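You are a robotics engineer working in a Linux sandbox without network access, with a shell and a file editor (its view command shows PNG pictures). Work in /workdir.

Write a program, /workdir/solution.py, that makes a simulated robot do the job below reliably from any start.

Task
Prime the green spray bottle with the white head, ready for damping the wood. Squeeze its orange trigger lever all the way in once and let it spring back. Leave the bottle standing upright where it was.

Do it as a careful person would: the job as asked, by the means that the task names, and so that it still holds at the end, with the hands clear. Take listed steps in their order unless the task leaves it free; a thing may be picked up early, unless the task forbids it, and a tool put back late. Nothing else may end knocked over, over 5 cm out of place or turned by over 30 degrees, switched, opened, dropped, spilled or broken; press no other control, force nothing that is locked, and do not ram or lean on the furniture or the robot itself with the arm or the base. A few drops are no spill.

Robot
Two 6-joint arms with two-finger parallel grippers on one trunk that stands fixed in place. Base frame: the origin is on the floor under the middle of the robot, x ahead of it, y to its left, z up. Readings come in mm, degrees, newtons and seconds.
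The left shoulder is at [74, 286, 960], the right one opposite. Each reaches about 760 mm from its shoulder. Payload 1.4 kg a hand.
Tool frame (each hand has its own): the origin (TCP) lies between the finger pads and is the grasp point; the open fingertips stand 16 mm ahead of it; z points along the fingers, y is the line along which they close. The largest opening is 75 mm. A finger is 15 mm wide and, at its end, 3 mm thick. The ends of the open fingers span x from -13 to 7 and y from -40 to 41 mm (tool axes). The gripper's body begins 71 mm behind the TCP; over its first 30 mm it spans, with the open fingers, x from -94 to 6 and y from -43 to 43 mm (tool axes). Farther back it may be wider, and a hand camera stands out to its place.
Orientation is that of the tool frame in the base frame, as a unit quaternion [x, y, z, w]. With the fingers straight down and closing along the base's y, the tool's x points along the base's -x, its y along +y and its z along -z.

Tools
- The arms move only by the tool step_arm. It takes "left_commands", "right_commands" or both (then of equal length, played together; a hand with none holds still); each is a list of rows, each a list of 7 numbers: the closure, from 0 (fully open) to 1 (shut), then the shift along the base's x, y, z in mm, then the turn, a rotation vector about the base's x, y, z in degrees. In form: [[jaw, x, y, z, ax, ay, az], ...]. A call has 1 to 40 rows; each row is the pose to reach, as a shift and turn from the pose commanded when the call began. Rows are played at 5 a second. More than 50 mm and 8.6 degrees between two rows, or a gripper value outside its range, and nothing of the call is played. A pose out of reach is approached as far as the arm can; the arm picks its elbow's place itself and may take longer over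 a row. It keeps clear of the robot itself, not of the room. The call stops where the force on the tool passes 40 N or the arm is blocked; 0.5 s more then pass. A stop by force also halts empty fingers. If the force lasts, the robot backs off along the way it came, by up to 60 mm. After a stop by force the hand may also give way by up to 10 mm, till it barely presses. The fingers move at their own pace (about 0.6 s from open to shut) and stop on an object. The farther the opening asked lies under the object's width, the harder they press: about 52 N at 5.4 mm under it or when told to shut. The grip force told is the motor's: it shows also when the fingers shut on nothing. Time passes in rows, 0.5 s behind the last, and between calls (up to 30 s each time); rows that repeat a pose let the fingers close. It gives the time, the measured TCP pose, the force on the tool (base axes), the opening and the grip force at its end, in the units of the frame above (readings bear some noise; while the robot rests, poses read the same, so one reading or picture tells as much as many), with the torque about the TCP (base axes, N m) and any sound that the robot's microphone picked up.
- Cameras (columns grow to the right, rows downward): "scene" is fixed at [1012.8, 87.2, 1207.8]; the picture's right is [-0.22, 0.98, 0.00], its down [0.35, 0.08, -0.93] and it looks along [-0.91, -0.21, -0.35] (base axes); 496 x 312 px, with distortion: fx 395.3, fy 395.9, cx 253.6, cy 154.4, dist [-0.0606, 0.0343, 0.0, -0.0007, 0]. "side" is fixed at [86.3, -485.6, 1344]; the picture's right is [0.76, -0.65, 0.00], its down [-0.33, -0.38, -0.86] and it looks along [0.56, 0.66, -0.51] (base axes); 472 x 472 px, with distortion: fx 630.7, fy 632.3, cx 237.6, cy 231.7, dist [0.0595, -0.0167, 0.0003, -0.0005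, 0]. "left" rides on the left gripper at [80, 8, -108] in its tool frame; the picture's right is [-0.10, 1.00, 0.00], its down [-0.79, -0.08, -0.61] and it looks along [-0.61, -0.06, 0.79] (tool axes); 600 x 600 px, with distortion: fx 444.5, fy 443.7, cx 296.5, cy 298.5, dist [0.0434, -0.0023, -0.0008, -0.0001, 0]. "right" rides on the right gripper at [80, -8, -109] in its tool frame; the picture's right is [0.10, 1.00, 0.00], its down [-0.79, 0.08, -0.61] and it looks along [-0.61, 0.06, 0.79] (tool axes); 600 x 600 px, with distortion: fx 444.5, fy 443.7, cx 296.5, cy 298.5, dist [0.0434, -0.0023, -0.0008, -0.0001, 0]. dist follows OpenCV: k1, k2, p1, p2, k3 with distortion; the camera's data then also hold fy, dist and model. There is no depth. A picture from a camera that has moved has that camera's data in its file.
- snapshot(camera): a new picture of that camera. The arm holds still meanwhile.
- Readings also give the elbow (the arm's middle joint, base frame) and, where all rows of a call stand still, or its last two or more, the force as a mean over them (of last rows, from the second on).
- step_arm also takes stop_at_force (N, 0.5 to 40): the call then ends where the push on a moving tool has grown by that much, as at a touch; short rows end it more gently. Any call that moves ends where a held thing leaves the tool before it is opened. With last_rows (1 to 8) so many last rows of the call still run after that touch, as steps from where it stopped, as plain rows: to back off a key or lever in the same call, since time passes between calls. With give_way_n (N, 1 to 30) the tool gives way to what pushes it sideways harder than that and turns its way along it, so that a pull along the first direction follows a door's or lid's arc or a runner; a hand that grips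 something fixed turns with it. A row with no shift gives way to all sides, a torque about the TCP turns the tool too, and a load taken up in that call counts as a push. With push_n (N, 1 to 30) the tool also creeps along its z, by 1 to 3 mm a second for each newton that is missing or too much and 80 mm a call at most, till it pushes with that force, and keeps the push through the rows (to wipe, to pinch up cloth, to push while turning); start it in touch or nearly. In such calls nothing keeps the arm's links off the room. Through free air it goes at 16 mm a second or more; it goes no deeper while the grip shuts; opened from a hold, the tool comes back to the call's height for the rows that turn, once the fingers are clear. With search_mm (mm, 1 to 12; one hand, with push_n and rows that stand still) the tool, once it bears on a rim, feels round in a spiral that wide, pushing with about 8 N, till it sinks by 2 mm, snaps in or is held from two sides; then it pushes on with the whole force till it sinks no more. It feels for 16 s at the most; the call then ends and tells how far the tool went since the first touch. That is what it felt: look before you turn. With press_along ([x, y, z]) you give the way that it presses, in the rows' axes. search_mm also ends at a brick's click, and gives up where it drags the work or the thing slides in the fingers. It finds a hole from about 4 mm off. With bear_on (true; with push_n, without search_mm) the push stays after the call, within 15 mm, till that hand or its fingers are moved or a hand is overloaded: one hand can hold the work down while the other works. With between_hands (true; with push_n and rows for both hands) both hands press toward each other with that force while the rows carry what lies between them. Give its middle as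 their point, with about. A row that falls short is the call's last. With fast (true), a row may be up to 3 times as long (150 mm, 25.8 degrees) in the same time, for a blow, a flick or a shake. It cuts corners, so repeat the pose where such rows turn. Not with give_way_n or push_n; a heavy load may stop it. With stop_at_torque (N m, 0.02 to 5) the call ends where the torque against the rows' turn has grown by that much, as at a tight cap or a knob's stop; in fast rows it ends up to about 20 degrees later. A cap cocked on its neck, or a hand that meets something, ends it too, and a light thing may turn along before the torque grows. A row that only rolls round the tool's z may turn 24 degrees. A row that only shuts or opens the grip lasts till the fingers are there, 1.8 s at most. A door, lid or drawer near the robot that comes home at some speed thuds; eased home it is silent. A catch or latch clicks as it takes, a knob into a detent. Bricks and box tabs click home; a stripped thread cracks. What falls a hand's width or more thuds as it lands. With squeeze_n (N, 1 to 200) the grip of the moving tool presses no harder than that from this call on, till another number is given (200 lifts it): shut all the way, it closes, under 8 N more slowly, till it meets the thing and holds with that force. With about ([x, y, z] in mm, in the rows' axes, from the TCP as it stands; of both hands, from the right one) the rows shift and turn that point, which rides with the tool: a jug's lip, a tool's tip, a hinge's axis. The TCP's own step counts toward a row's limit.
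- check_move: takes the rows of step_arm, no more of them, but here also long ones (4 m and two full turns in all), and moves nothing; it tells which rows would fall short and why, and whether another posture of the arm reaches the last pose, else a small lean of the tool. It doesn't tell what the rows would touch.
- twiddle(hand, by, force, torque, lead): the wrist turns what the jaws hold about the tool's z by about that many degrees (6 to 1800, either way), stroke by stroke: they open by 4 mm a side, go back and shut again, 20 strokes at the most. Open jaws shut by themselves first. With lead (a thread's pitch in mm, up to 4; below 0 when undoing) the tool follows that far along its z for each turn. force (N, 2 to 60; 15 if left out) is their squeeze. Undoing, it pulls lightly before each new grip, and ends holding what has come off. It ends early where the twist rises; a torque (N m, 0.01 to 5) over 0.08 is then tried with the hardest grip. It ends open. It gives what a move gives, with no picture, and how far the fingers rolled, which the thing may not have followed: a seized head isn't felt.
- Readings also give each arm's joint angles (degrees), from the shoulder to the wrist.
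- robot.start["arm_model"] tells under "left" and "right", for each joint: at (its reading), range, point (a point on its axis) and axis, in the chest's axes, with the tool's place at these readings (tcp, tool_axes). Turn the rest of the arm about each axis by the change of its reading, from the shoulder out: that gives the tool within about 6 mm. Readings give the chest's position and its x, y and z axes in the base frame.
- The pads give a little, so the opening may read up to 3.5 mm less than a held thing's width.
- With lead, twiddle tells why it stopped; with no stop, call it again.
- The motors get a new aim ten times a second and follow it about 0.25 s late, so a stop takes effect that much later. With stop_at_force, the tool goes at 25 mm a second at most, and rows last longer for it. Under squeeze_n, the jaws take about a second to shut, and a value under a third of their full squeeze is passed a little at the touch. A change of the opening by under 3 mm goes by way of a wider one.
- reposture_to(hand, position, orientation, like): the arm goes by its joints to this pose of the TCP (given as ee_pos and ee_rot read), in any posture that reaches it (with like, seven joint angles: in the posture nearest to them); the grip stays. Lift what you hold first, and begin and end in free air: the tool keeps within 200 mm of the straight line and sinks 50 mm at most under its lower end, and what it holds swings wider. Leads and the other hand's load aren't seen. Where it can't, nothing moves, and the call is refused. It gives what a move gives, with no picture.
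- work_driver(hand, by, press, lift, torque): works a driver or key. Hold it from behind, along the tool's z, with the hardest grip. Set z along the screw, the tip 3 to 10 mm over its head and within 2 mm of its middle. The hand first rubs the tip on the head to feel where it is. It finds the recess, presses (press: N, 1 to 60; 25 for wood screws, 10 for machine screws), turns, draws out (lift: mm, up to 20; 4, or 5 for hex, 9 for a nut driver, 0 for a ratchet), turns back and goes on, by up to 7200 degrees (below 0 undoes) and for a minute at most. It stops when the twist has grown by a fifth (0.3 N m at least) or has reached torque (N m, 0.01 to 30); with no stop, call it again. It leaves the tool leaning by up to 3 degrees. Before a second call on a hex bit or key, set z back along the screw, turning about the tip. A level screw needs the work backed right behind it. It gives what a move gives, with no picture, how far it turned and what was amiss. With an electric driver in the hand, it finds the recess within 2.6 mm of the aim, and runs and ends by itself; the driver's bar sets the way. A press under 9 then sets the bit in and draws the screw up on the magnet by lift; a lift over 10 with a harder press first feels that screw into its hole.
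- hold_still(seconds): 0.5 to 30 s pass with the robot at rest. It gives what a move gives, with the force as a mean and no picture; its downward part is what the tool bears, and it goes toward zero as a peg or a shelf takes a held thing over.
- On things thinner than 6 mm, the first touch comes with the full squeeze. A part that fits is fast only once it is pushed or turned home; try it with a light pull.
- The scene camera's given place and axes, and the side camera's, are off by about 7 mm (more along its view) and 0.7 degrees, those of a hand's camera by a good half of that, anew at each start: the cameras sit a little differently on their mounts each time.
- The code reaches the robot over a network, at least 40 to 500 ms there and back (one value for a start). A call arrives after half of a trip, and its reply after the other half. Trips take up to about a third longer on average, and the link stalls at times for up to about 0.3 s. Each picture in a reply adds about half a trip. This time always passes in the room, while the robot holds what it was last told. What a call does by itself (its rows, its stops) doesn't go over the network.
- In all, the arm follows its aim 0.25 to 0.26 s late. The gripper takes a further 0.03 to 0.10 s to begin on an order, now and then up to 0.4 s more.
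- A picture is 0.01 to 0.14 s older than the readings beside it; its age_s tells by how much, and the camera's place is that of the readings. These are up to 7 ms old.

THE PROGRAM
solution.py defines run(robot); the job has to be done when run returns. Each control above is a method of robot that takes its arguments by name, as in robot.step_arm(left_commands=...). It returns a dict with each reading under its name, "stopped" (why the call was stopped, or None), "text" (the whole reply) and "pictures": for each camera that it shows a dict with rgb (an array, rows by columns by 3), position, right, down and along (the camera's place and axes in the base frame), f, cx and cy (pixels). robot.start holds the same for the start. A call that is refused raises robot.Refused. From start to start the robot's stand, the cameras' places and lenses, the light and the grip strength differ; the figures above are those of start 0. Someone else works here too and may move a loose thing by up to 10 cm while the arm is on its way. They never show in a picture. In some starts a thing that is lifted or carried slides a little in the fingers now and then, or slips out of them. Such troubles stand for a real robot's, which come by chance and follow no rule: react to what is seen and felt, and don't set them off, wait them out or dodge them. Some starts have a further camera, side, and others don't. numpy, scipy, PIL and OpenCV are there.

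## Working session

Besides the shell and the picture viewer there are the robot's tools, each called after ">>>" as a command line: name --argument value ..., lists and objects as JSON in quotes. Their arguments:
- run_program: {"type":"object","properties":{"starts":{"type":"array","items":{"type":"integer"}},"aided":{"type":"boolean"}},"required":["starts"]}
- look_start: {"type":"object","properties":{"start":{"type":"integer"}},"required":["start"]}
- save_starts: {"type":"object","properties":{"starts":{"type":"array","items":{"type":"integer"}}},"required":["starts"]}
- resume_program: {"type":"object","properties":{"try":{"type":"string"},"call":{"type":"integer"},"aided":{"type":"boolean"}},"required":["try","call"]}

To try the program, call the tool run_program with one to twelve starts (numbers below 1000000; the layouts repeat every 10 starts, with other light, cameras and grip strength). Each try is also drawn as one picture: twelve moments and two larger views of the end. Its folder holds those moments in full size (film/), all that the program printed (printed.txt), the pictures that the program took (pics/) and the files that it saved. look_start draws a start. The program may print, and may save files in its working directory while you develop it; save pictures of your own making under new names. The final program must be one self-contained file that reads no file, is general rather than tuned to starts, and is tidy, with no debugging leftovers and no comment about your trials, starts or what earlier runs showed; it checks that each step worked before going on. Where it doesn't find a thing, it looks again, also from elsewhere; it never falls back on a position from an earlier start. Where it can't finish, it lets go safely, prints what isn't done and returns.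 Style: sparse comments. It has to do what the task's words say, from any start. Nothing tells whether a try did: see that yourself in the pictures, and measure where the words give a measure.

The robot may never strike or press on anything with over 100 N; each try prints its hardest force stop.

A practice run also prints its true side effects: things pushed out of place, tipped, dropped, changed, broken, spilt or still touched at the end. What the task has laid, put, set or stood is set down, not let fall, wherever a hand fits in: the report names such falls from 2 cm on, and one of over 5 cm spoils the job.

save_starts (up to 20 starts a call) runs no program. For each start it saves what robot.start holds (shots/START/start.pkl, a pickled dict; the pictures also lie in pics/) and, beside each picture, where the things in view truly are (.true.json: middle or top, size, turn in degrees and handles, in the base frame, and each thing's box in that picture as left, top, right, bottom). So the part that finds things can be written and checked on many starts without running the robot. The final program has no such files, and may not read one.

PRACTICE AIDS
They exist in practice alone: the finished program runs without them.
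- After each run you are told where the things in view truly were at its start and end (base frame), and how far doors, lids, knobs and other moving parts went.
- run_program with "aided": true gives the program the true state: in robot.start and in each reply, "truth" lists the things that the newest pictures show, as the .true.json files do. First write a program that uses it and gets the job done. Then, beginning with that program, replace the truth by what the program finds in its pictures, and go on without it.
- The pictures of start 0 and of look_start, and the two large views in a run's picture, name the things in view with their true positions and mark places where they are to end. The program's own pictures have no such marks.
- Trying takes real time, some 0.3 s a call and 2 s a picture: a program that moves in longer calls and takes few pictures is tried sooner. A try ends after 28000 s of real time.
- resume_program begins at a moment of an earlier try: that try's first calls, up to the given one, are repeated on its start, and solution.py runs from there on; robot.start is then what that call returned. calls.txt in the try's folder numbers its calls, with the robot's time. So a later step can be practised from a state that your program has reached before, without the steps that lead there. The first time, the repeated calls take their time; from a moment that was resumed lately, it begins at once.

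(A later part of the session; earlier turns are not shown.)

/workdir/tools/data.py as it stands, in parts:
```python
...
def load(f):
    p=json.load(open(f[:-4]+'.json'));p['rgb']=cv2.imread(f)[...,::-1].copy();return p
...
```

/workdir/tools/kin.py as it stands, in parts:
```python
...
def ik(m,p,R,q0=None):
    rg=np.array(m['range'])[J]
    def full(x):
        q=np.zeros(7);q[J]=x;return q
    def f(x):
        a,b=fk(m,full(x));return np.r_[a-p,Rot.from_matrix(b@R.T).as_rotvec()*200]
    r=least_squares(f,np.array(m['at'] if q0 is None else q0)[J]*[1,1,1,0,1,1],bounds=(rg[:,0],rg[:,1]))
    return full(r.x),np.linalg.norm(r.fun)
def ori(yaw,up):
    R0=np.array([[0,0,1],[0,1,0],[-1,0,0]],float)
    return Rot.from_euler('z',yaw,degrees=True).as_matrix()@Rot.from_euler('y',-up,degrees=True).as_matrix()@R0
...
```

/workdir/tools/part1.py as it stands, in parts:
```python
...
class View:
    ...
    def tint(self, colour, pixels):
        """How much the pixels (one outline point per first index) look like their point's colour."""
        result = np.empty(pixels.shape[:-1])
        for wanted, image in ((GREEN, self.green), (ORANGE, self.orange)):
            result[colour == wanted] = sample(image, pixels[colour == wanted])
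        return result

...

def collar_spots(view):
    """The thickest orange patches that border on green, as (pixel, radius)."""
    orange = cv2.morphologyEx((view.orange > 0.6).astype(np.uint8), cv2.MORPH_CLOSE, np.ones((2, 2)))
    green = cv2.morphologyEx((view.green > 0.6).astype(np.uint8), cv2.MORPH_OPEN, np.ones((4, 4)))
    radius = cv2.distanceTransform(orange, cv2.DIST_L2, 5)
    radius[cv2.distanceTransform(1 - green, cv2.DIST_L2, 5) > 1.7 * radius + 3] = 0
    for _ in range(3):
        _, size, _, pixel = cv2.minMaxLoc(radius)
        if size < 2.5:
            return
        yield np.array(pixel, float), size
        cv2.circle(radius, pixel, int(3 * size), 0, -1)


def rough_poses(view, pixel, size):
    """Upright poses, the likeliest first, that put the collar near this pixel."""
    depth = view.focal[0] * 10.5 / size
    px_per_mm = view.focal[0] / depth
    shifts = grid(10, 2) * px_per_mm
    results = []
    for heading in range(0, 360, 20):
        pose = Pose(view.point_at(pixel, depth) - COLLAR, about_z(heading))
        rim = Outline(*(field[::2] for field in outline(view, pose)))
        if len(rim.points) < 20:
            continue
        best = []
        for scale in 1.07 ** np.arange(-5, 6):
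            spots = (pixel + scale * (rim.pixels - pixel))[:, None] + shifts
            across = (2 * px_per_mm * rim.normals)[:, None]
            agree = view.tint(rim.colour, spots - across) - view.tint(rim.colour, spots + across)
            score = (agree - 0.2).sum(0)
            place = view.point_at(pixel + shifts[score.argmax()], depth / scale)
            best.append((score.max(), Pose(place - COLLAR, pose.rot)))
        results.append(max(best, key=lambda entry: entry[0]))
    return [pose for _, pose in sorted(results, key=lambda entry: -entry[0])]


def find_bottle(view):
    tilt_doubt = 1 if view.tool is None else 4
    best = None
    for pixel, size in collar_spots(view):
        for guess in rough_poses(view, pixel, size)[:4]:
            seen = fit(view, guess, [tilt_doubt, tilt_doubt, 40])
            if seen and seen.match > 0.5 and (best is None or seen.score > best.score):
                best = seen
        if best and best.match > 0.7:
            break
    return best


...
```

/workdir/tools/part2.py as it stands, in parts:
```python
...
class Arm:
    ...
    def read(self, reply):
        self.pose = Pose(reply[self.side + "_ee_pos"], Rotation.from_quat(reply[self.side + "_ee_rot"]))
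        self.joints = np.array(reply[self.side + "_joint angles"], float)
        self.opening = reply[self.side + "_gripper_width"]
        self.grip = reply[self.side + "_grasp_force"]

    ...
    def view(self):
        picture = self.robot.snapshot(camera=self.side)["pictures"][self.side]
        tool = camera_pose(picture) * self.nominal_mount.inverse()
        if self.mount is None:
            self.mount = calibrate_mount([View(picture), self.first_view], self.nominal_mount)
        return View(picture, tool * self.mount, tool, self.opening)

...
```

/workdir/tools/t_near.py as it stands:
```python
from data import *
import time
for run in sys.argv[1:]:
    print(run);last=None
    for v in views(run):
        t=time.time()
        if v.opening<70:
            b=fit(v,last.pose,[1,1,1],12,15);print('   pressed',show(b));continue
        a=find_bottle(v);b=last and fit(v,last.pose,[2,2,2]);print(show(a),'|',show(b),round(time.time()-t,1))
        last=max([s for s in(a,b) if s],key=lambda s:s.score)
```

View /workdir/v/a.png

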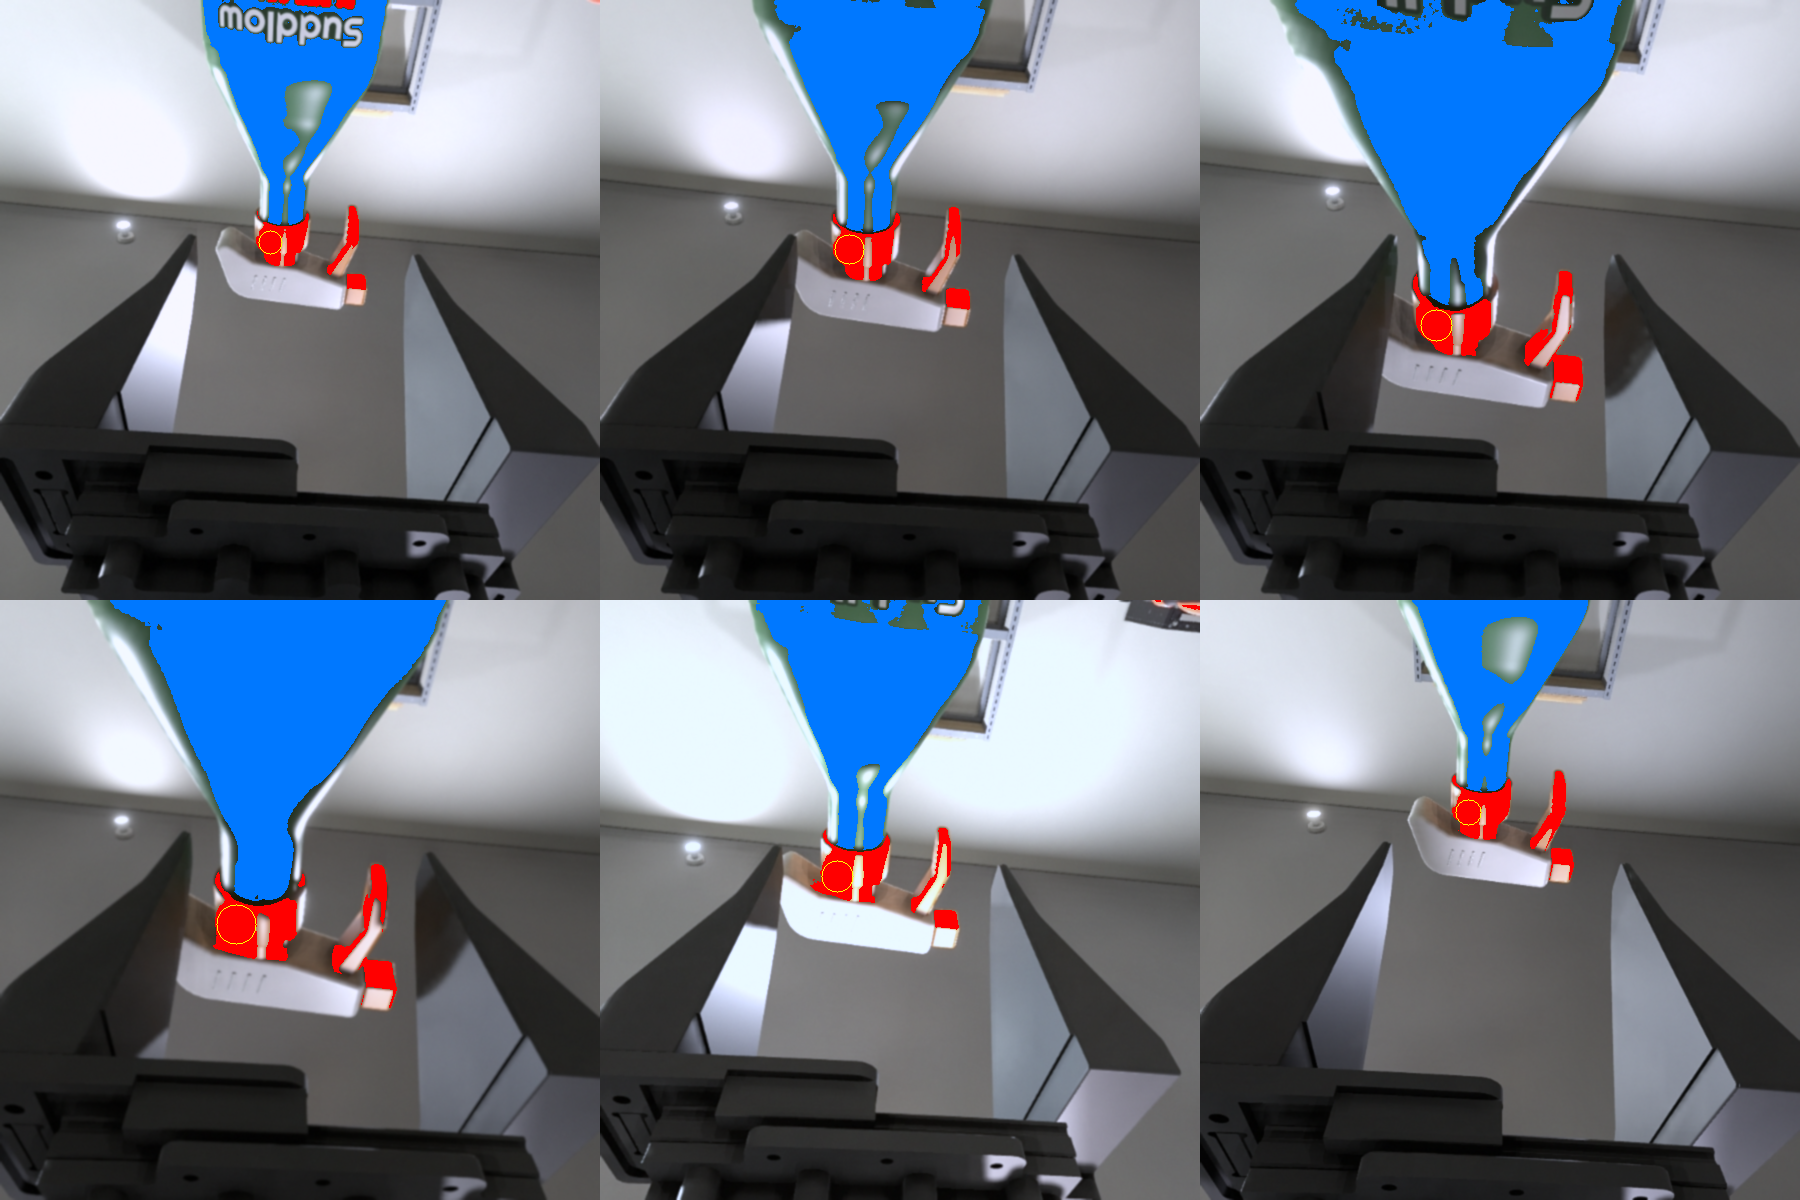

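```bash
cd /workdir && python - <<'E'
s=open('tools/part1.py').read()
a=s.index('def collar_spots(');b=s.index('def rough_poses(')
s=s[:a]+'''def collar_spots(view):
    """The thickest orange patches that border on green, as (pixel, radius)."""
    green = cv2.morphologyEx((view.green > 0.6).astype(np.uint8), cv2.MORPH_OPEN, np.ones((4, 4)))
    to_green = cv2.distanceTransform(1 - green, cv2.DIST_L2, 5)

    def thickness(bridge):
        disc = cv2.getStructuringElement(cv2.MORPH_ELLIPSE, (bridge, bridge))
        orange = cv2.morphologyEx((view.orange > 0.6).astype(np.uint8), cv2.MORPH_CLOSE, disc)
        radius = cv2.distanceTransform(orange, cv2.DIST_L2, 5)
        return radius * (to_green < 2 * radius + 4)

    radius = thickness(3)
    for _ in range(3):
        _, size, _, pixel = cv2.minMaxLoc(radius)
        if size < 2.5:
            return
        near = cv2.circle(np.zeros_like(green), pixel, int(2 * size), 1, -1)
        _, whole_size, _, whole_pixel = cv2.minMaxLoc(thickness(int(size) | 1), near)
        if whole_size > 1.15 * size:  # a streak of glare had split the patch
            yield np.array(whole_pixel, float), whole_size
        yield np.array(pixel, float), size
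        cv2.circle(radius, pixel, int(3 * size), 0, -1)


'''+s[b:]
s=s.replace('''            across = (2 * px_per_mm * rim.normals)[:, None]
            agree = view.tint(rim.colour, spots - across) - view.tint(rim.colour, spots + across)
            score = (agree - 0.2).sum(0)
''','''            across = (px_per_mm * rim.normals)[:, None]
            deep, inner, outer = (view.tint(rim.colour, spots + mm * across) for mm in (-3.5, -1.5, 1.5))
            score = (np.maximum(deep, inner) - outer - 0.3).sum(0)
''')
s=s.replace("if best and best.match > 0.7:","if best and best.match > 0.6:").replace("seen.match > 0.5 and","seen.match > 0.45 and")
open('tools/part1.py','w').write(s)
E
export OMP_NUM_THREADS=1 OPENBLAS_NUM_THREADS=1; python tools/t_near.py runs/008_start[0-2] > v/o1.txt & python tools/t_near.py runs/008_start[3-5] > v/o2.txt; wait; cat v/o1.txt v/o2.txt | grep -v pressed | cut -c1-150; cat tools/part1.py tools/part2.py > solution.py; python tools/t_find.py | cut -c1-80
```

```text
runs/008_start0
[ 574.8 -108.6  955.9] [89.4  1.6 -1. ] lv 0.0 sc 145 m 0.69 | NONE 1.9
[ 575.8 -107.7  956.3] [90.4  2.1 -0.8] lv -0.0 sc 178 m 0.68 | [ 575.4 -107.7  956.2] [90.1  2.2 -0.8] lv -0.0 sc 168 m 0.65 2.1
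[ 579.4 -104.3  953.4] [89.9 -0.8  0.6] lv 0.0 sc 168 m 0.79 | [ 578.9 -104.4  952.9] [90.7  0.1  0.6] lv 0.0 sc 158 m 0.75 2.3
[ 580.2 -101.6  955.1] [88.   0.6  0.4] lv -0.0 sc 210 m 0.71 | [ 580.8 -101.8  954.6] [88.8 -1.3 -0.8] lv -0.0 sc 140 m 0.59 2.6
[ 580.1 -101.1  955.6] [88.8  1.9  0.5] lv 0.0 sc 213 m 0.70 | [ 580.2 -101.1  955.7] [88.6  1.7  0.5] lv 0.0 sc 210 m 0.69 2.7
[ 579.3 -101.8  957.2] [88.6  1.7  0.7] lv -0.0 sc 228 m 0.77 | [ 579.3 -101.9  957.2] [88.7  1.8  0.6] lv -0.0 sc 210 m 0.66 2.5
[ 579.4 -102.   957.1] [88.4  1.5  0.8] lv -0.0 sc 210 m 0.70 | [ 579.4 -102.   957.1] [88.4  1.5  0.8] lv -0.0 sc 214 m 0.70 2.4
[ 579.2 -102.   957.1] [88.4  1.6  0.8] lv -0.0 sc 220 m 0.79 | [ 579.3 -102.   957.1] [88.5  1.6  0.8] lv -0.0 sc 213 m 0.76 2.6
[ 579.  -100.9  957. ] [88.7  1.8  0.8] lv -0.0 sc 223 m 0.82 | [ 579.  -100.9  956.9] [88.7  1.7  0.8] lv -0.0 sc 212 m 0.76 2.6
[578.4 -99.9 957. ] [88.8  1.9  0.7] lv -0.0 sc 214 m 0.76 | [578.5 -99.9 957. ] [88.8  1.9  0.7] lv -0.0 sc 216 m 0.75 2.6
[578.4 -97.4 957. ] [89.7  2.1  0.6] lv -0.0 sc 222 m 0.81 | [578.4 -97.4 957. ] [89.6  2.1  0.6] lv -0.0 sc 220 m 0.81 2.5
[577.8 -97.6 953.6] [88.9 -2.   0.1] lv -0.0 sc 145 m 0.70 | [577.5 -97.7 953.1] [90.1 -0.2  0.3] lv 0.0 sc 138 m 0.66 2.0
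runs/008_start1
[663.8 -51.3 974.1] [91.6  0.5  2.9] lv -0.0 sc 182 m 0.77 | NONE 1.8
[666.1 -54.3 973.8] [93.7  0.8  2.9] lv -0.0 sc 181 m 0.66 | [665.5 -54.3 973.7] [92.2 -0.1  3. ] lv -0.0 sc 175 m 0.65 2.1
[664.1 -53.6 974.5] [89.4 -1.5  3.1] lv -0.0 sc 174 m 0.68 | [667.5 -53.2 974.1] [93.1 -2.   3.7] lv 0.0 sc 108 m 0.61 2.2
[664.3 -53.7 974. ] [88.5 -3.2  3.7] lv -0.0 sc 171 m 0.74 | [664.4 -53.7 974. ] [88.8 -3.   3.7] lv 0.0 sc 154 m 0.67 2.3
[665.1 -53.6 974.7] [89.2 -2.5  3.6] lv 0.0 sc 168 m 0.73 | [664.9 -53.6 974.4] [89.  -2.5  3.6] lv 0.0 sc 154 m 0.69 2.4
[664.  -53.6 973.6] [89.1 -0.7  3.1] lv -0.0 sc 146 m 0.71 | [665.4 -53.4 974. ] [89.4 -1.9  3.5] lv -0.0 sc 164 m 0.73 2.3
[664.7 -48.2 974.8] [90.4  2.4  1.9] lv 0.0 sc 116 m 0.55 | [664.2 -48.4 974.7] [90.1 -1.4  3.5] lv -0.0 sc 160 m 0.73 4.9
[662.  -46.2 975. ] [90.8 -1.1  3.1] lv -0.0 sc 160 m 0.67 | [663.6 -46.  974.5] [90.8 -3.4  3.9] lv -0.0 sc 121 m 0.61 2.2
runs/008_start2
[575.8 -54.4 963.4] [88.9 -1.3 -3.7] lv -0.0 sc 149 m 0.60 | NONE 1.9
[577.4 -50.3 960.7] [88.8  2.1 -3.6] lv -0.0 sc 188 m 0.74 | [577.4 -50.2 960.9] [88.3  1.6 -3.7] lv -0.0 sc 180 m 0.71 2.0
[576.9 -49.5 962. ] [86.5 -1.  -2.8] lv -0.0 sc 190 m 0.76 | [577.  -49.6 961.5] [88.2  0.3 -2.7] lv 0.0 sc 184 m 0.69 2.0
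[577.5 -48.4 963. ] [87.6  1.1 -2.5] lv 0.0 sc 172 m 0.73 | [577.3 -48.3 963. ] [87.1  0.8 -2.5] lv -0.0 sc 166 m 0.71 2.0
[578.  -47.7 963.8] [88.1  2.  -2.6] lv -0.0 sc 200 m 0.73 | [578.  -47.7 963.8] [87.9  1.9 -2.6] lv -0.0 sc 194 m 0.70 2.2
[578.2 -47.4 965.4] [88.6  2.  -2.6] lv -0.0 sc 193 m 0.68 | [578.2 -47.4 965.4] [88.5  2.  -2.6] lv -0.0 sc 193 m 0.68 2.6
[576.5 -46.8 965.2] [88.4  1.5 -2.4] lv -0.0 sc 196 m 0.70 | [576.5 -46.8 965.2] [88.5  1.6 -2.4] lv -0.0 sc 192 m 0.70 2.7
[576.4 -43.6 964.9] [88.3  1.6 -2.4] lv 0.0 sc 198 m 0.79 | [576.4 -43.6 964.9] [88.4  1.7 -2.4] lv 0.0 sc 194 m 0.76 2.5
[574.4 -47.1 962.3] [88.2  1.  -3.4] lv -0.0 sc 180 m 0.78 | [574.1 -47.2 962.1] [88.6  1.3 -3.3] lv -0.0 sc 166 m 0.68 1.9
runs/008_start3
[560.9 -96.6 978.1] [91.8  0.  -0.2] lv -0.0 sc 168 m 0.71 | NONE 3.4
[562.8 -99.6 975.7] [93.6 -4.1  0.5] lv -0.0 sc 168 m 0.81 | [562.3 -99.6 975.6] [93.2 -3.   0.6] lv -0.0 sc 156 m 0.70 2.0
[ 561.3 -100.2  977.8] [90.9 -0.1 -0.5] lv 0.0 sc 171 m 0.73 | [563.6 -99.6 978.3] [91.2 -2.2  0.6] lv 0.0 sc 144 m 0.71 2.2
[560.7 -97.4 977.5] [89.2 -4.2  0.6] lv -0.0 sc 201 m 0.82 | [561.5 -97.4 977.4] [90.9 -3.1  0.6] lv 0.0 sc 156 m 0.66 2.6
[ 560.7 -100.3  976.5] [88.4 -2.8  0.3] lv 0.0 sc 220 m 0.80 | [ 560.9 -100.4  976.8] [88.4 -3.   0.3] lv 0.0 sc 186 m 0.60 2.1
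[ 561.1 -100.1  977.3] [89.1 -2.2  0.3] lv 0.0 sc 234 m 0.81 | [ 561.1 -100.1  977.4] [88.7 -2.4  0.3] lv 0.0 sc 196 m 0.68 2.1
[ 561.1 -100.2  976.6] [88.9 -2.4  0.2] lv 0.0 sc 206 m 0.70 | [ 561.1 -100.2  976.6] [89.  -2.4  0.2] lv 0.0 sc 204 m 0.70 2.3
[ 561.7 -100.1  978. ] [90.3 -0.6 -0.2] lv -0.0 sc 231 m 0.78 | [ 561.6 -100.   977.6] [89.2 -2.2  0.3] lv -0.0 sc 214 m 0.73 2.6
NONE | [561.2 -97.4 977.3] [89.9 -2.1  0.3] lv -0.0 sc 206 m 0.76 3.6
[561.3 -96.7 976.4] [93.2 -3.4  0.6] lv -0.0 sc 132 m 0.73 | [561.  -96.7 977.1] [91.  -3.9  0.6] lv 0.0 sc 130 m 0.63 2.0
runs/008_start4
[674.  -48.2 959.7] [91.8  2.9 -2.3] lv -0.0 sc 182 m 0.81 | NONE 1.9
[677.2 -50.9 962.4] [92.8  2.9 -2.3] lv -0.0 sc 192 m 0.77 | [677.6 -50.8 962.8] [92.4  3.1 -2.3] lv -0.0 sc 193 m 0.78 2.3
[677.1 -50.5 964. ] [89.4 -1.7 -1.2] lv -0.0 sc 166 m 0.74 | [676.3 -50.7 964. ] [91.5  3.2 -2.1] lv 0.0 sc 188 m 0.74 2.2
[676.9 -50.9 965.9] [89.2  0.9 -1.4] lv 0.0 sc 176 m 0.73 | [677.5 -50.9 965.9] [90.2  1.5 -1.4] lv 0.0 sc 162 m 0.70 2.2
[677.7 -51.  967.5] [89.7  1.4 -1.5] lv 0.0 sc 190 m 0.79 | [677.8 -50.9 967.6] [89.5  1.3 -1.5] lv -0.0 sc 176 m 0.73 2.7
[677.7 -51.3 968.4] [90.1  2.1 -1.7] lv -0.0 sc 172 m 0.75 | [677.7 -51.3 968.4] [90.1  2.2 -1.7] lv -0.0 sc 166 m 0.74 2.6
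[677.6 -47.5 968.1] [90.1  3.5 -2.1] lv 0.0 sc 160 m 0.72 | [677.4 -47.5 968.2] [90.2  3.4 -2.1] lv 0.0 sc 150 m 0.69 2.4
[674.7 -44.7 962.6] [90.2  2.4 -2.1] lv -0.0 sc 176 m 0.74 | [675.1 -44.7 962.8] [90.5  2.9 -2.2] lv -0.0 sc 176 m 0.75 2.2
runs/008_start5
[552.9 -41.9 983.5] [91.9  0.   6.8] lv -0.0 sc 201 m 0.83 | NONE 1.7
[553.8 -47.1 986.9] [94.1 -0.3  6.5] lv -0.0 sc 186 m 0.68 | [553.  -47.1 986.7] [93.  -0.7  6.5] lv -0.0 sc 177 m 0.67 2.0
[552.2 -48.9 988.1] [92.6 -1.4  6.1] lv 0.0 sc 178 m 0.60 | [553.3 -48.7 986.9] [93.8 -3.8  7.2] lv 0.0 sc 149 m 0.69 2.3
[552.3 -50.1 987.5] [92.8 -1.5  6. ] lv 0.0 sc 159 m 0.57 | [552.5 -50.  987. ] [91.8 -4.4  7. ] lv 0.0 sc 178 m 0.73 8.3
[552.5 -50.7 987.7] [92.7 -1.6  5.9] lv 0.0 sc 188 m 0.68 | [552.2 -50.5 987.1] [91.1 -4.2  6.9] lv 0.0 sc 182 m 0.73 2.6
[552.9 -51.6 987.4] [92.7 -1.5  5.9] lv 0.0 sc 202 m 0.77 | [552.8 -51.5 987. ] [91.9 -3.3  6.7] lv 0.0 sc 198 m 0.73 2.6
NONE | [552.8 -51.9 987.9] [91.8 -3.2  6.6] lv 0.0 sc 204 m 0.74 3.2
[553.6 -51.3 988. ] [92.7 -1.5  5.9] lv 0.0 sc 192 m 0.66 | [553.3 -51.1 987.5] [91.6 -3.7  6.8] lv 0.0 sc 206 m 0.73 2.2
[551.5 -49.1 987.5] [93.3 -1.4  5.7] lv 0.0 sc 138 m 0.68 | [551.2 -49.  987.2] [92.2 -3.5  6.6] lv 0.0 sc 172 m 0.74 2.0
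[550.9 -49.2 987.6] [93.2 -1.7  5.8] lv -0.0 sc 181 m 0.74 | [550.7 -49.1 987.1] [92.2 -3.6  6.6] lv 0.0 sc 186 m 0.78 1.9
[550.4 -48.1 987.3] [93.  -1.6  5.8] lv -0.0 sc 190 m 0.77 | [550.3 -48.1 987. ] [92.3 -3.2  6.5] lv -0.0 sc 189 m 0.71 2.2
[548.4 -44.  989.9] [93.4 -0.9  6.3] lv -0.0 sc 160 m 0.65 | [548.8 -43.7 988.2] [93.6 -4.   7.6] lv 0.0 sc 158 m 0.77 1.7
level0 right [  2.8 -12.3 -18.4] [97.   1.2 -1.1] sc 215.5 m 0.76 2.3
level35 right [  5.3 -10.5 -25.9] [88.7  3.9  0.3] sc 232.0 m 0.80 1.9
level70 right [  6.4  -2.2 -19.3] [89.2  4.8  0.5] sc 171.5 m 0.81 2.0
s150 right [ 12.3  -4.9 -26.8] [91.4  3.3 -0.6] sc 171.0 m 0.89 1.7
s100 right [ 13.2  -5.1 -26. ] [91.1  3.5 -0.2] sc 186.0 m 0.85 2.3
s65 right [ 13.8  -4.5 -24.5] [91.1  3.4 -0. ] sc 212.5 m 0.89 2.2
s65 scene [8.6 6.4 4.3] [91.1  0.3  0.5] sc 224.0 m 0.66 1.8
s65 side [-15.8  -2.3   2.4] [90.1 -0.3  0.4] sc 242.0 m 0.88 2.2
l1 left [  2.2 -12.3   2.1] [89.5 -1.9 -1.5] sc 211.5 m 0.68 2.3
half right [ 11.8  -4.8 -26.8] [91.1  3.3 -0.4] sc 155.5 m 0.69 1.7
l2 left NONE 5.1
0 scene [9.  6.6 4.5] [90.5  0.3  0.6] sc 228.5 m 0.76 2.5
0 side [-15.7  -2.2   2.3] [90.1 -0.2  0.4] sc 242.0 m 0.88 2.3
1 scene [ 0.6 -3.1 -6.5] [90.2 -0.2  0.3] sc 193.0 m 0.84 2.0
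1 side [-4.   4.4  1.8] [89.9 -0.2  0. ] sc 222.0 m 0.86 2.5
2 scene [-5.8 -0.8 -0. ] [89.1 -0.  -0. ] sc 207.0 m 0.88 1.8
2 side [  1.7 -11.1   5.7] [89.7  0.3 -0.1] sc 228.0 m 0.88 2.6
3 scene [ 6.  -2.5  6.6] [89.8 -0.1 -0.1] sc 151.5 m 0.88 1.9
3 side [6.3 0.2 1.5] [90.1  0.2  0.5] sc 260.5 m 0.84 2.1
4 scene [ 5.3 -1.9 -1.7] [90.4  0.4  0.1] sc 199.5 m 0.86 1.8
4 side [-1.2 20.9  4. ] [91.4 -0.   0.1] sc 143.0 m 0.78 1.8
5 scene [13.7  3.4  4. ] [91.   0.4  0.2] sc 239.5 m 0.92 2.1
5 side [-0.8 12.2  3.2] [89.3 -0.2  0.2] sc 251.5 m 0.86 2.4
6 scene [ 1.2 -4.5  2.1] [90.7  0.1  0.3] sc 228.0 m 0.90 1.8
6 side [-5.6 -4.8  2.4] [89.3 -0.2  0.4] sc 240.0 m 0.88 2.2
7 scene [ 4.5 -2.  -0.7] [89.1  0.1  0.2] sc 159.5 m 0.82 1.8
7 side [ 5.7 -0.9 -5.9] [89.8 -0.4  0.3] sc 208.5 m 0.85 1.9
8 scene [ 1.6  4.9 -2.5] [89.3 -0.  -0. ] sc 165.5 m 0.85 2.0
8 side [ 3.4  2.9 -6.4] [89.9  0.2  0. ] sc 259.5 m 0.89 2.2
9 scene [ 3.9 -8.8 -2.1] [88.3  0.2 -0.1] sc 184.5 m 0.89 1.7
9 side [-7.3 -3.7 -6.7] [89.9 -0.3 -0. ] sc 199.5 m 0.87 2.3
10 scene [ 7.7 -3.6  3.9] [90.6  0.4 -0.1] sc 186.5 m 0.86 1.6
10 side [ -6.5 -10.5   1.7] [89.4 -0.   0.1] sc 225.0 m 0.79 1.9
11 scene [-1.6 10.   5.3] [89.2  0.2  0.2] sc 227.5 m 0.88 1.8
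11 side [-1.4  1.8 -2.8] [89.6 -0.3  0.2] sc 233.5 m 0.88 2.6
12 scene [-15.7 -12.8   3.6] [90.2 -0.   0.1] sc 142.0 m 0.86 1.5
12 side [-0.8 -0.3  5.5] [91.2  0.7 -0.2] sc 296.0 m 0.86 2.4
13 scene [ -1.5   5.5 -10.2] [91.8  0.1  0.6] sc 197.0 m 0.89 2.0
13 side NONE 2.4
14 scene [-9.2  6.2  3.2] [90.2  0.2 -0.5] sc 246.0 m 0.94 2.0
14 side [-14.9  -9.6   9.3] [89.5 -0.4  0.3] sc 219.5 m 0.88 2.0
15 scene [12.8  4.   9.9] [89.6  0.  -0.2] sc 167.5 m 0.83 1.8
15 side [ 9.1  1.1 -0.6] [90.8 -0.   0.3] sc 202.5 m 0.87 1.9
16 scene [-0.2 -8.7  3.9] [89.   0.4  0.3] sc 187.0 m 0.86 2.0
16 side [0.4 8.2 0. ] [90.4 -0.1  0. ] sc 230.0 m 0.85 2.0
17 scene [-3.5  6.   1.4] [88.1 -0.1 -0.3] sc 169.5 m 0.83 1.7
17 side [-4.5 -4.4  7. ] [89.8 -0.4  0.2] sc 208.5 m 0.84 2.3
18 scene [11.8  0.5  9.8] [89.4  0.3 -1.2] sc 199.5 m 0.87 1.9
18 side [-5.3  0.2  3.6] [89.2 -0.2  0.5] sc 221.5 m 0.87 2.0
19 scene [-3.  -9.5  0.1] [90.2 -0.4 -0.3] sc 206.5 m 0.89 1.8
19 side [ 3.8 -0.6  8.3] [90.1  0.1  0.4] sc 211.0 m 0.87 1.8
```

```bash
cd /workdir && cat tools/kin.py; python - <<'E'
import pickle
d=pickle.load(open('shots/0/start.pkl','rb'))
for s in('left','right'): print(s,d['arm_model'][s]['range'])
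import numpy as np
for i in range(20):
    d=pickle.load(open(f'shots/{i}/start.pkl','rb'));print(i,d['left_ee_pos'],d['right_ee_pos'],d['chest position'],np.round(d['arm_model']['right']['point'][0]),list(d['pictures']))
E
```

```text
import pickle,numpy as np
from scipy.spatial.transform import Rotation as Rot
from scipy.optimize import least_squares
d=pickle.load(open('shots/0/start.pkl','rb'))
chest=np.array(d['chest position'])
def fk(m,q,links=False):
    R=np.eye(3);t=np.zeros(3);pts=[]
    for a,p,q0,qi in zip(m['axis'],m['point'],m['at'],q):
        a=np.array(a);p=np.array(p)
        pts.append(R@p+t+chest)
        r=Rot.from_rotvec(a*np.radians(qi-q0)).as_matrix()
        t=t+R@(p-r@p);R=R@r
    out=R@np.array(m['tcp'])+t+chest,R@np.array(m['tool_axes']).T
    return out+(np.array(pts),) if links else out
J=[0,1,3,4,5,6]
def ik(m,p,R,q0=None):
    rg=np.array(m['range'])[J]
    def full(x):
        q=np.zeros(7);q[J]=x;return q
    def f(x):
        a,b=fk(m,full(x));return np.r_[a-p,Rot.from_matrix(b@R.T).as_rotvec()*200]
    r=least_squares(f,np.array(m['at'] if q0 is None else q0)[J]*[1,1,1,0,1,1],bounds=(rg[:,0],rg[:,1]))
    return full(r.x),np.linalg.norm(r.fun)
def ori(yaw,up):
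    R0=np.array([[0,0,1],[0,1,0],[-1,0,0]],float)
    return Rot.from_euler('z',yaw,degrees=True).as_matrix()@Rot.from_euler('y',-up,degrees=True).as_matrix()@R0
if __name__=='__main__':
    np.set_printoptions(precision=0,suppress=True,linewidth=200)
    for h in('right','left'):
      for up in (0,15):
        for p in [(345,-80),(445,-80),(565,-80),(445,-30),(665,-30),(765,-30),(445,70),(665,70)]:
            m=d['arm_model'][h]
            q,e=ik(m,np.array([*p,965.]),ori(0,up))
            print(h,up,p,q,round(e,1),fk(m,q,1)[2][4],fk(m,q,1)[2][5])
left [[-148.0, 173.0], [-88.0, 118.0], [0.0, 0.0], [2.0, 175.0], [-88.0, 88.0], [2.0, 178.0], [-118.0, 118.0]]
right [[-148.0, 173.0], [-88.0, 118.0], [0.0, 0.0], [2.0, 175.0], [-88.0, 88.0], [2.0, 178.0], [-118.0, 118.0]]
0 [267.0, 51.0, 998.0] [292.4, -155.1, 996.7] [-0.2, -0.0, 959.9] [  60. -300.  -41.] ['scene', 'right', 'left', 'side']
1 [260.3, 80.6, 996.4] [298.5, -147.4, 996.8] [-0.2, 0.0, 960.1] [  60. -300.  -41.] ['scene', 'right', 'left', 'side']
2 [306.3, 131.2, 997.3] [250.1, -109.8, 1026.7] [0.0, -0.2, 960.0] [  60. -300.  -41.] ['scene', 'right', 'left', 'side']
3 [271.0, 37.2, 997.3] [321.7, -227.3, 996.7] [-0.1, -0.1, 960.0] [  60. -300.  -41.] ['scene', 'right', 'left', 'side']
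4 [305.2, 134.2, 999.3] [284.2, -172.3, 996.2] [-0.1, 0.0, 960.0] [  60. -300.  -41.] ['scene', 'right', 'left', 'side']
5 [264.7, 69.3, 997.0] [282.6, -178.0, 997.1] [0.1, -0.1, 959.9] [  60. -300.  -41.] ['scene', 'right', 'left', 'side']
6 [263.3, 67.3, 997.5] [290.3, -163.7, 1024.5] [-0.0, -0.0, 959.8] [  60. -300.  -41.] ['scene', 'right', 'left', 'side']
7 [259.4, 84.3, 997.5] [253.8, -102.7, 1017.1] [-0.1, 0.0, 959.9] [  60. -300.  -41.] ['scene', 'right', 'left', 'side']
8 [310.4, 119.2, 997.8] [307.0, -139.3, 1000.3] [-0.1, 0.0, 960.1] [  60. -300.  -41.] ['scene', 'right', 'left', 'side']
9 [264.4, 71.2, 996.9] [284.0, -175.1, 996.6] [-0.0, -0.1, 959.9] [  60. -300.  -41.] ['scene', 'right', 'left', 'side']
10 [269.4, 49.8, 997.6] [304.6, -247.1, 996.6] [-0.1, 0.0, 959.9] [  60. -300.  -41.] ['scene', 'right', 'left', 'side']
11 [264.7, 62.9, 1022.1] [289.4, -166.5, 996.9] [0.0, 0.1, 959.9] [  60. -300.  -41.] ['scene', 'right', 'left', 'side']
12 [259.7, 81.0, 997.0] [286.6, -169.0, 996.5] [-0.1, 0.0, 960.0] [  60. -300.  -41.] ['scene', 'right', 'left', 'side']
13 [259.0, 83.6, 997.5] [324.4, -223.7, 996.6] [-0.1, 0.0, 960.0] [  60. -300.  -41.] ['scene', 'right', 'left', 'side']
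14 [259.3, 84.5, 997.8] [305.3, -130.6, 996.5] [-0.0, -0.1, 959.9] [  60. -300.  -41.] ['scene', 'right', 'left', 'side']
15 [308.5, 129.3, 996.8] [303.7, -137.3, 1019.1] [-0.1, -0.1, 959.8] [  60. -300.  -41.] ['scene', 'right', 'left', 'side']
16 [261.4, 80.7, 996.9] [293.0, -158.6, 996.8] [-0.1, 0.0, 960.1] [  60. -300.  -41.] ['scene', 'right', 'left', 'side']
17 [257.8, 86.9, 997.1] [307.7, -130.8, 997.2] [-0.0, -0.2, 959.9] [  60. -300.  -41.] ['scene', 'right', 'left', 'side']
18 [263.2, 75.1, 997.2] [295.0, -153.4, 996.8] [0.0, 0.0, 960.1] [  60. -300.  -41.] ['scene', 'right', 'left', 'side']
19 [262.9, 68.5, 998.0] [298.4, -146.3, 996.5] [0.0, 0.0, 959.9] [  60. -300.  -41.] ['scene', 'right', 'left', 'side']
```

```bash
cd /workdir && export OMP_NUM_THREADS=1 OPENBLAS_NUM_THREADS=1; python - <<'E'
import sys;sys.path.insert(0,'tools')
from kin import *
np.set_printoptions(precision=0,suppress=True,linewidth=200)
m=d['arm_model']['right']
for by in (-190,-87,-37,60):
  for bx in (465,565,665,740):
    out=[]
    for gap,dip,z in ((170,15,954),(120,8,940),(70,1,935),(30,0,930),(0,0,930)):
        q,e=ik(m,np.array([bx-gap,by,z],float),ori(0,-dip));out.append(f"{q[[1,3,4,5]]} e{e:.0f}")
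    print(bx,by,*out)
E
```

```text
465 -190 [-46. 167.  -8. 140.] e0 [-21. 172. -51. 130.] e0 [  6. 169. -84. 123.] e0 [ 15. 162. -87. 118.] e0 [ 18. 155. -84. 115.] e0
565 -190 [-17. 157. -33. 119.] e0 [  3. 156. -59. 116.] e0 [ 19. 149. -76. 112.] e0 [ 26. 140. -76. 110.] e0 [ 30. 133. -72. 108.] e0
665 -190 [  5. 139. -38. 110.] e0 [ 19. 134. -55. 108.] e0 [ 32. 125. -66. 107.] e0 [ 39. 114. -63. 105.] e0 [ 43. 106. -59. 104.] e0
740 -190 [ 19. 122. -35. 106.] e0 [ 31. 115. -48. 105.] e0 [ 43. 104. -55. 104.] e0 [ 50.  91. -52. 103.] e0 [ 56.  80. -46. 102.] e0
465 -87 [-14. 150. -10. 154.] e0 [ -0. 155. -50. 148.] e0 [ 16. 153. -78. 141.] e0 [ 22. 147. -79. 136.] e0 [ 25. 142. -77. 132.] e0
565 -87 [ -1. 143. -30. 137.] e0 [ 13. 142. -54. 133.] e0 [ 26. 136. -70. 128.] e0 [ 32. 128. -70. 125.] e0 [ 36. 121. -66. 122.] e0
665 -87 [ 14. 127. -33. 125.] e0 [ 26. 122. -49. 123.] e0 [ 38. 113. -60. 120.] e0 [ 44. 103. -58. 118.] e0 [ 49.  94. -53. 116.] e0
740 -87 [ 26. 110. -29. 119.] e0 [ 37. 103. -42. 118.] e0 [ 48.  92. -50. 116.] e0 [ 56.  79. -45. 114.] e0 [ 62.  67. -39. 113.] e0
465 -37 [ -3. 139.  -6. 157.] e0 [  8. 145. -45. 153.] e0 [ 22. 143. -73. 147.] e0 [ 27. 138. -75. 142.] e0 [ 30. 133. -72. 138.] e0
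565 -37 [  7. 133. -26. 142.] e0 [ 19. 133. -50. 139.] e0 [ 30. 127. -66. 134.] e0 [ 36. 119. -66. 130.] e0 [ 40. 113. -62. 128.] e0
665 -37 [ 20. 118. -28. 131.] e0 [ 31. 114. -45. 128.] e0 [ 42. 105. -56. 125.] e0 [ 49.  95. -53. 123.] e0 [ 53.  86. -49. 121.] e0
740 -37 [ 31. 102. -25. 125.] e0 [ 42.  95. -37. 123.] e0 [ 53.  84. -45. 121.] e0 [ 61.  69. -40. 119.] e0 [ 68.  55. -33. 117.] e0
465 60 [ 17. 114.   8. 160.] e0 [ 23. 122. -32. 159.] e0 [ 33. 121. -62. 155.] e0 [ 38. 116. -64. 150.] e0 [ 40. 112. -62. 146.] e0
565 60 [ 23. 111. -13. 149.] e0 [ 32. 111. -38. 147.] e0 [ 41. 106. -56. 143.] e0 [ 47.  99. -55. 139.] e0 [ 50.  92. -52. 137.] e0
665 60 [ 33.  97. -17. 139.] e0 [ 43.  93. -34. 137.] e0 [ 53.  84. -45. 134.] e0 [ 60.  72. -42. 131.] e0 [ 65.  61. -36. 129.] e0
740 60 [ 44.  80. -13. 133.] e0 [ 54.  72. -25. 131.] e0 [ 66.  58. -32. 129.] e0 [ 79.  33. -22. 127.] e0 [ 89.  14. -14. 123.] e15
```

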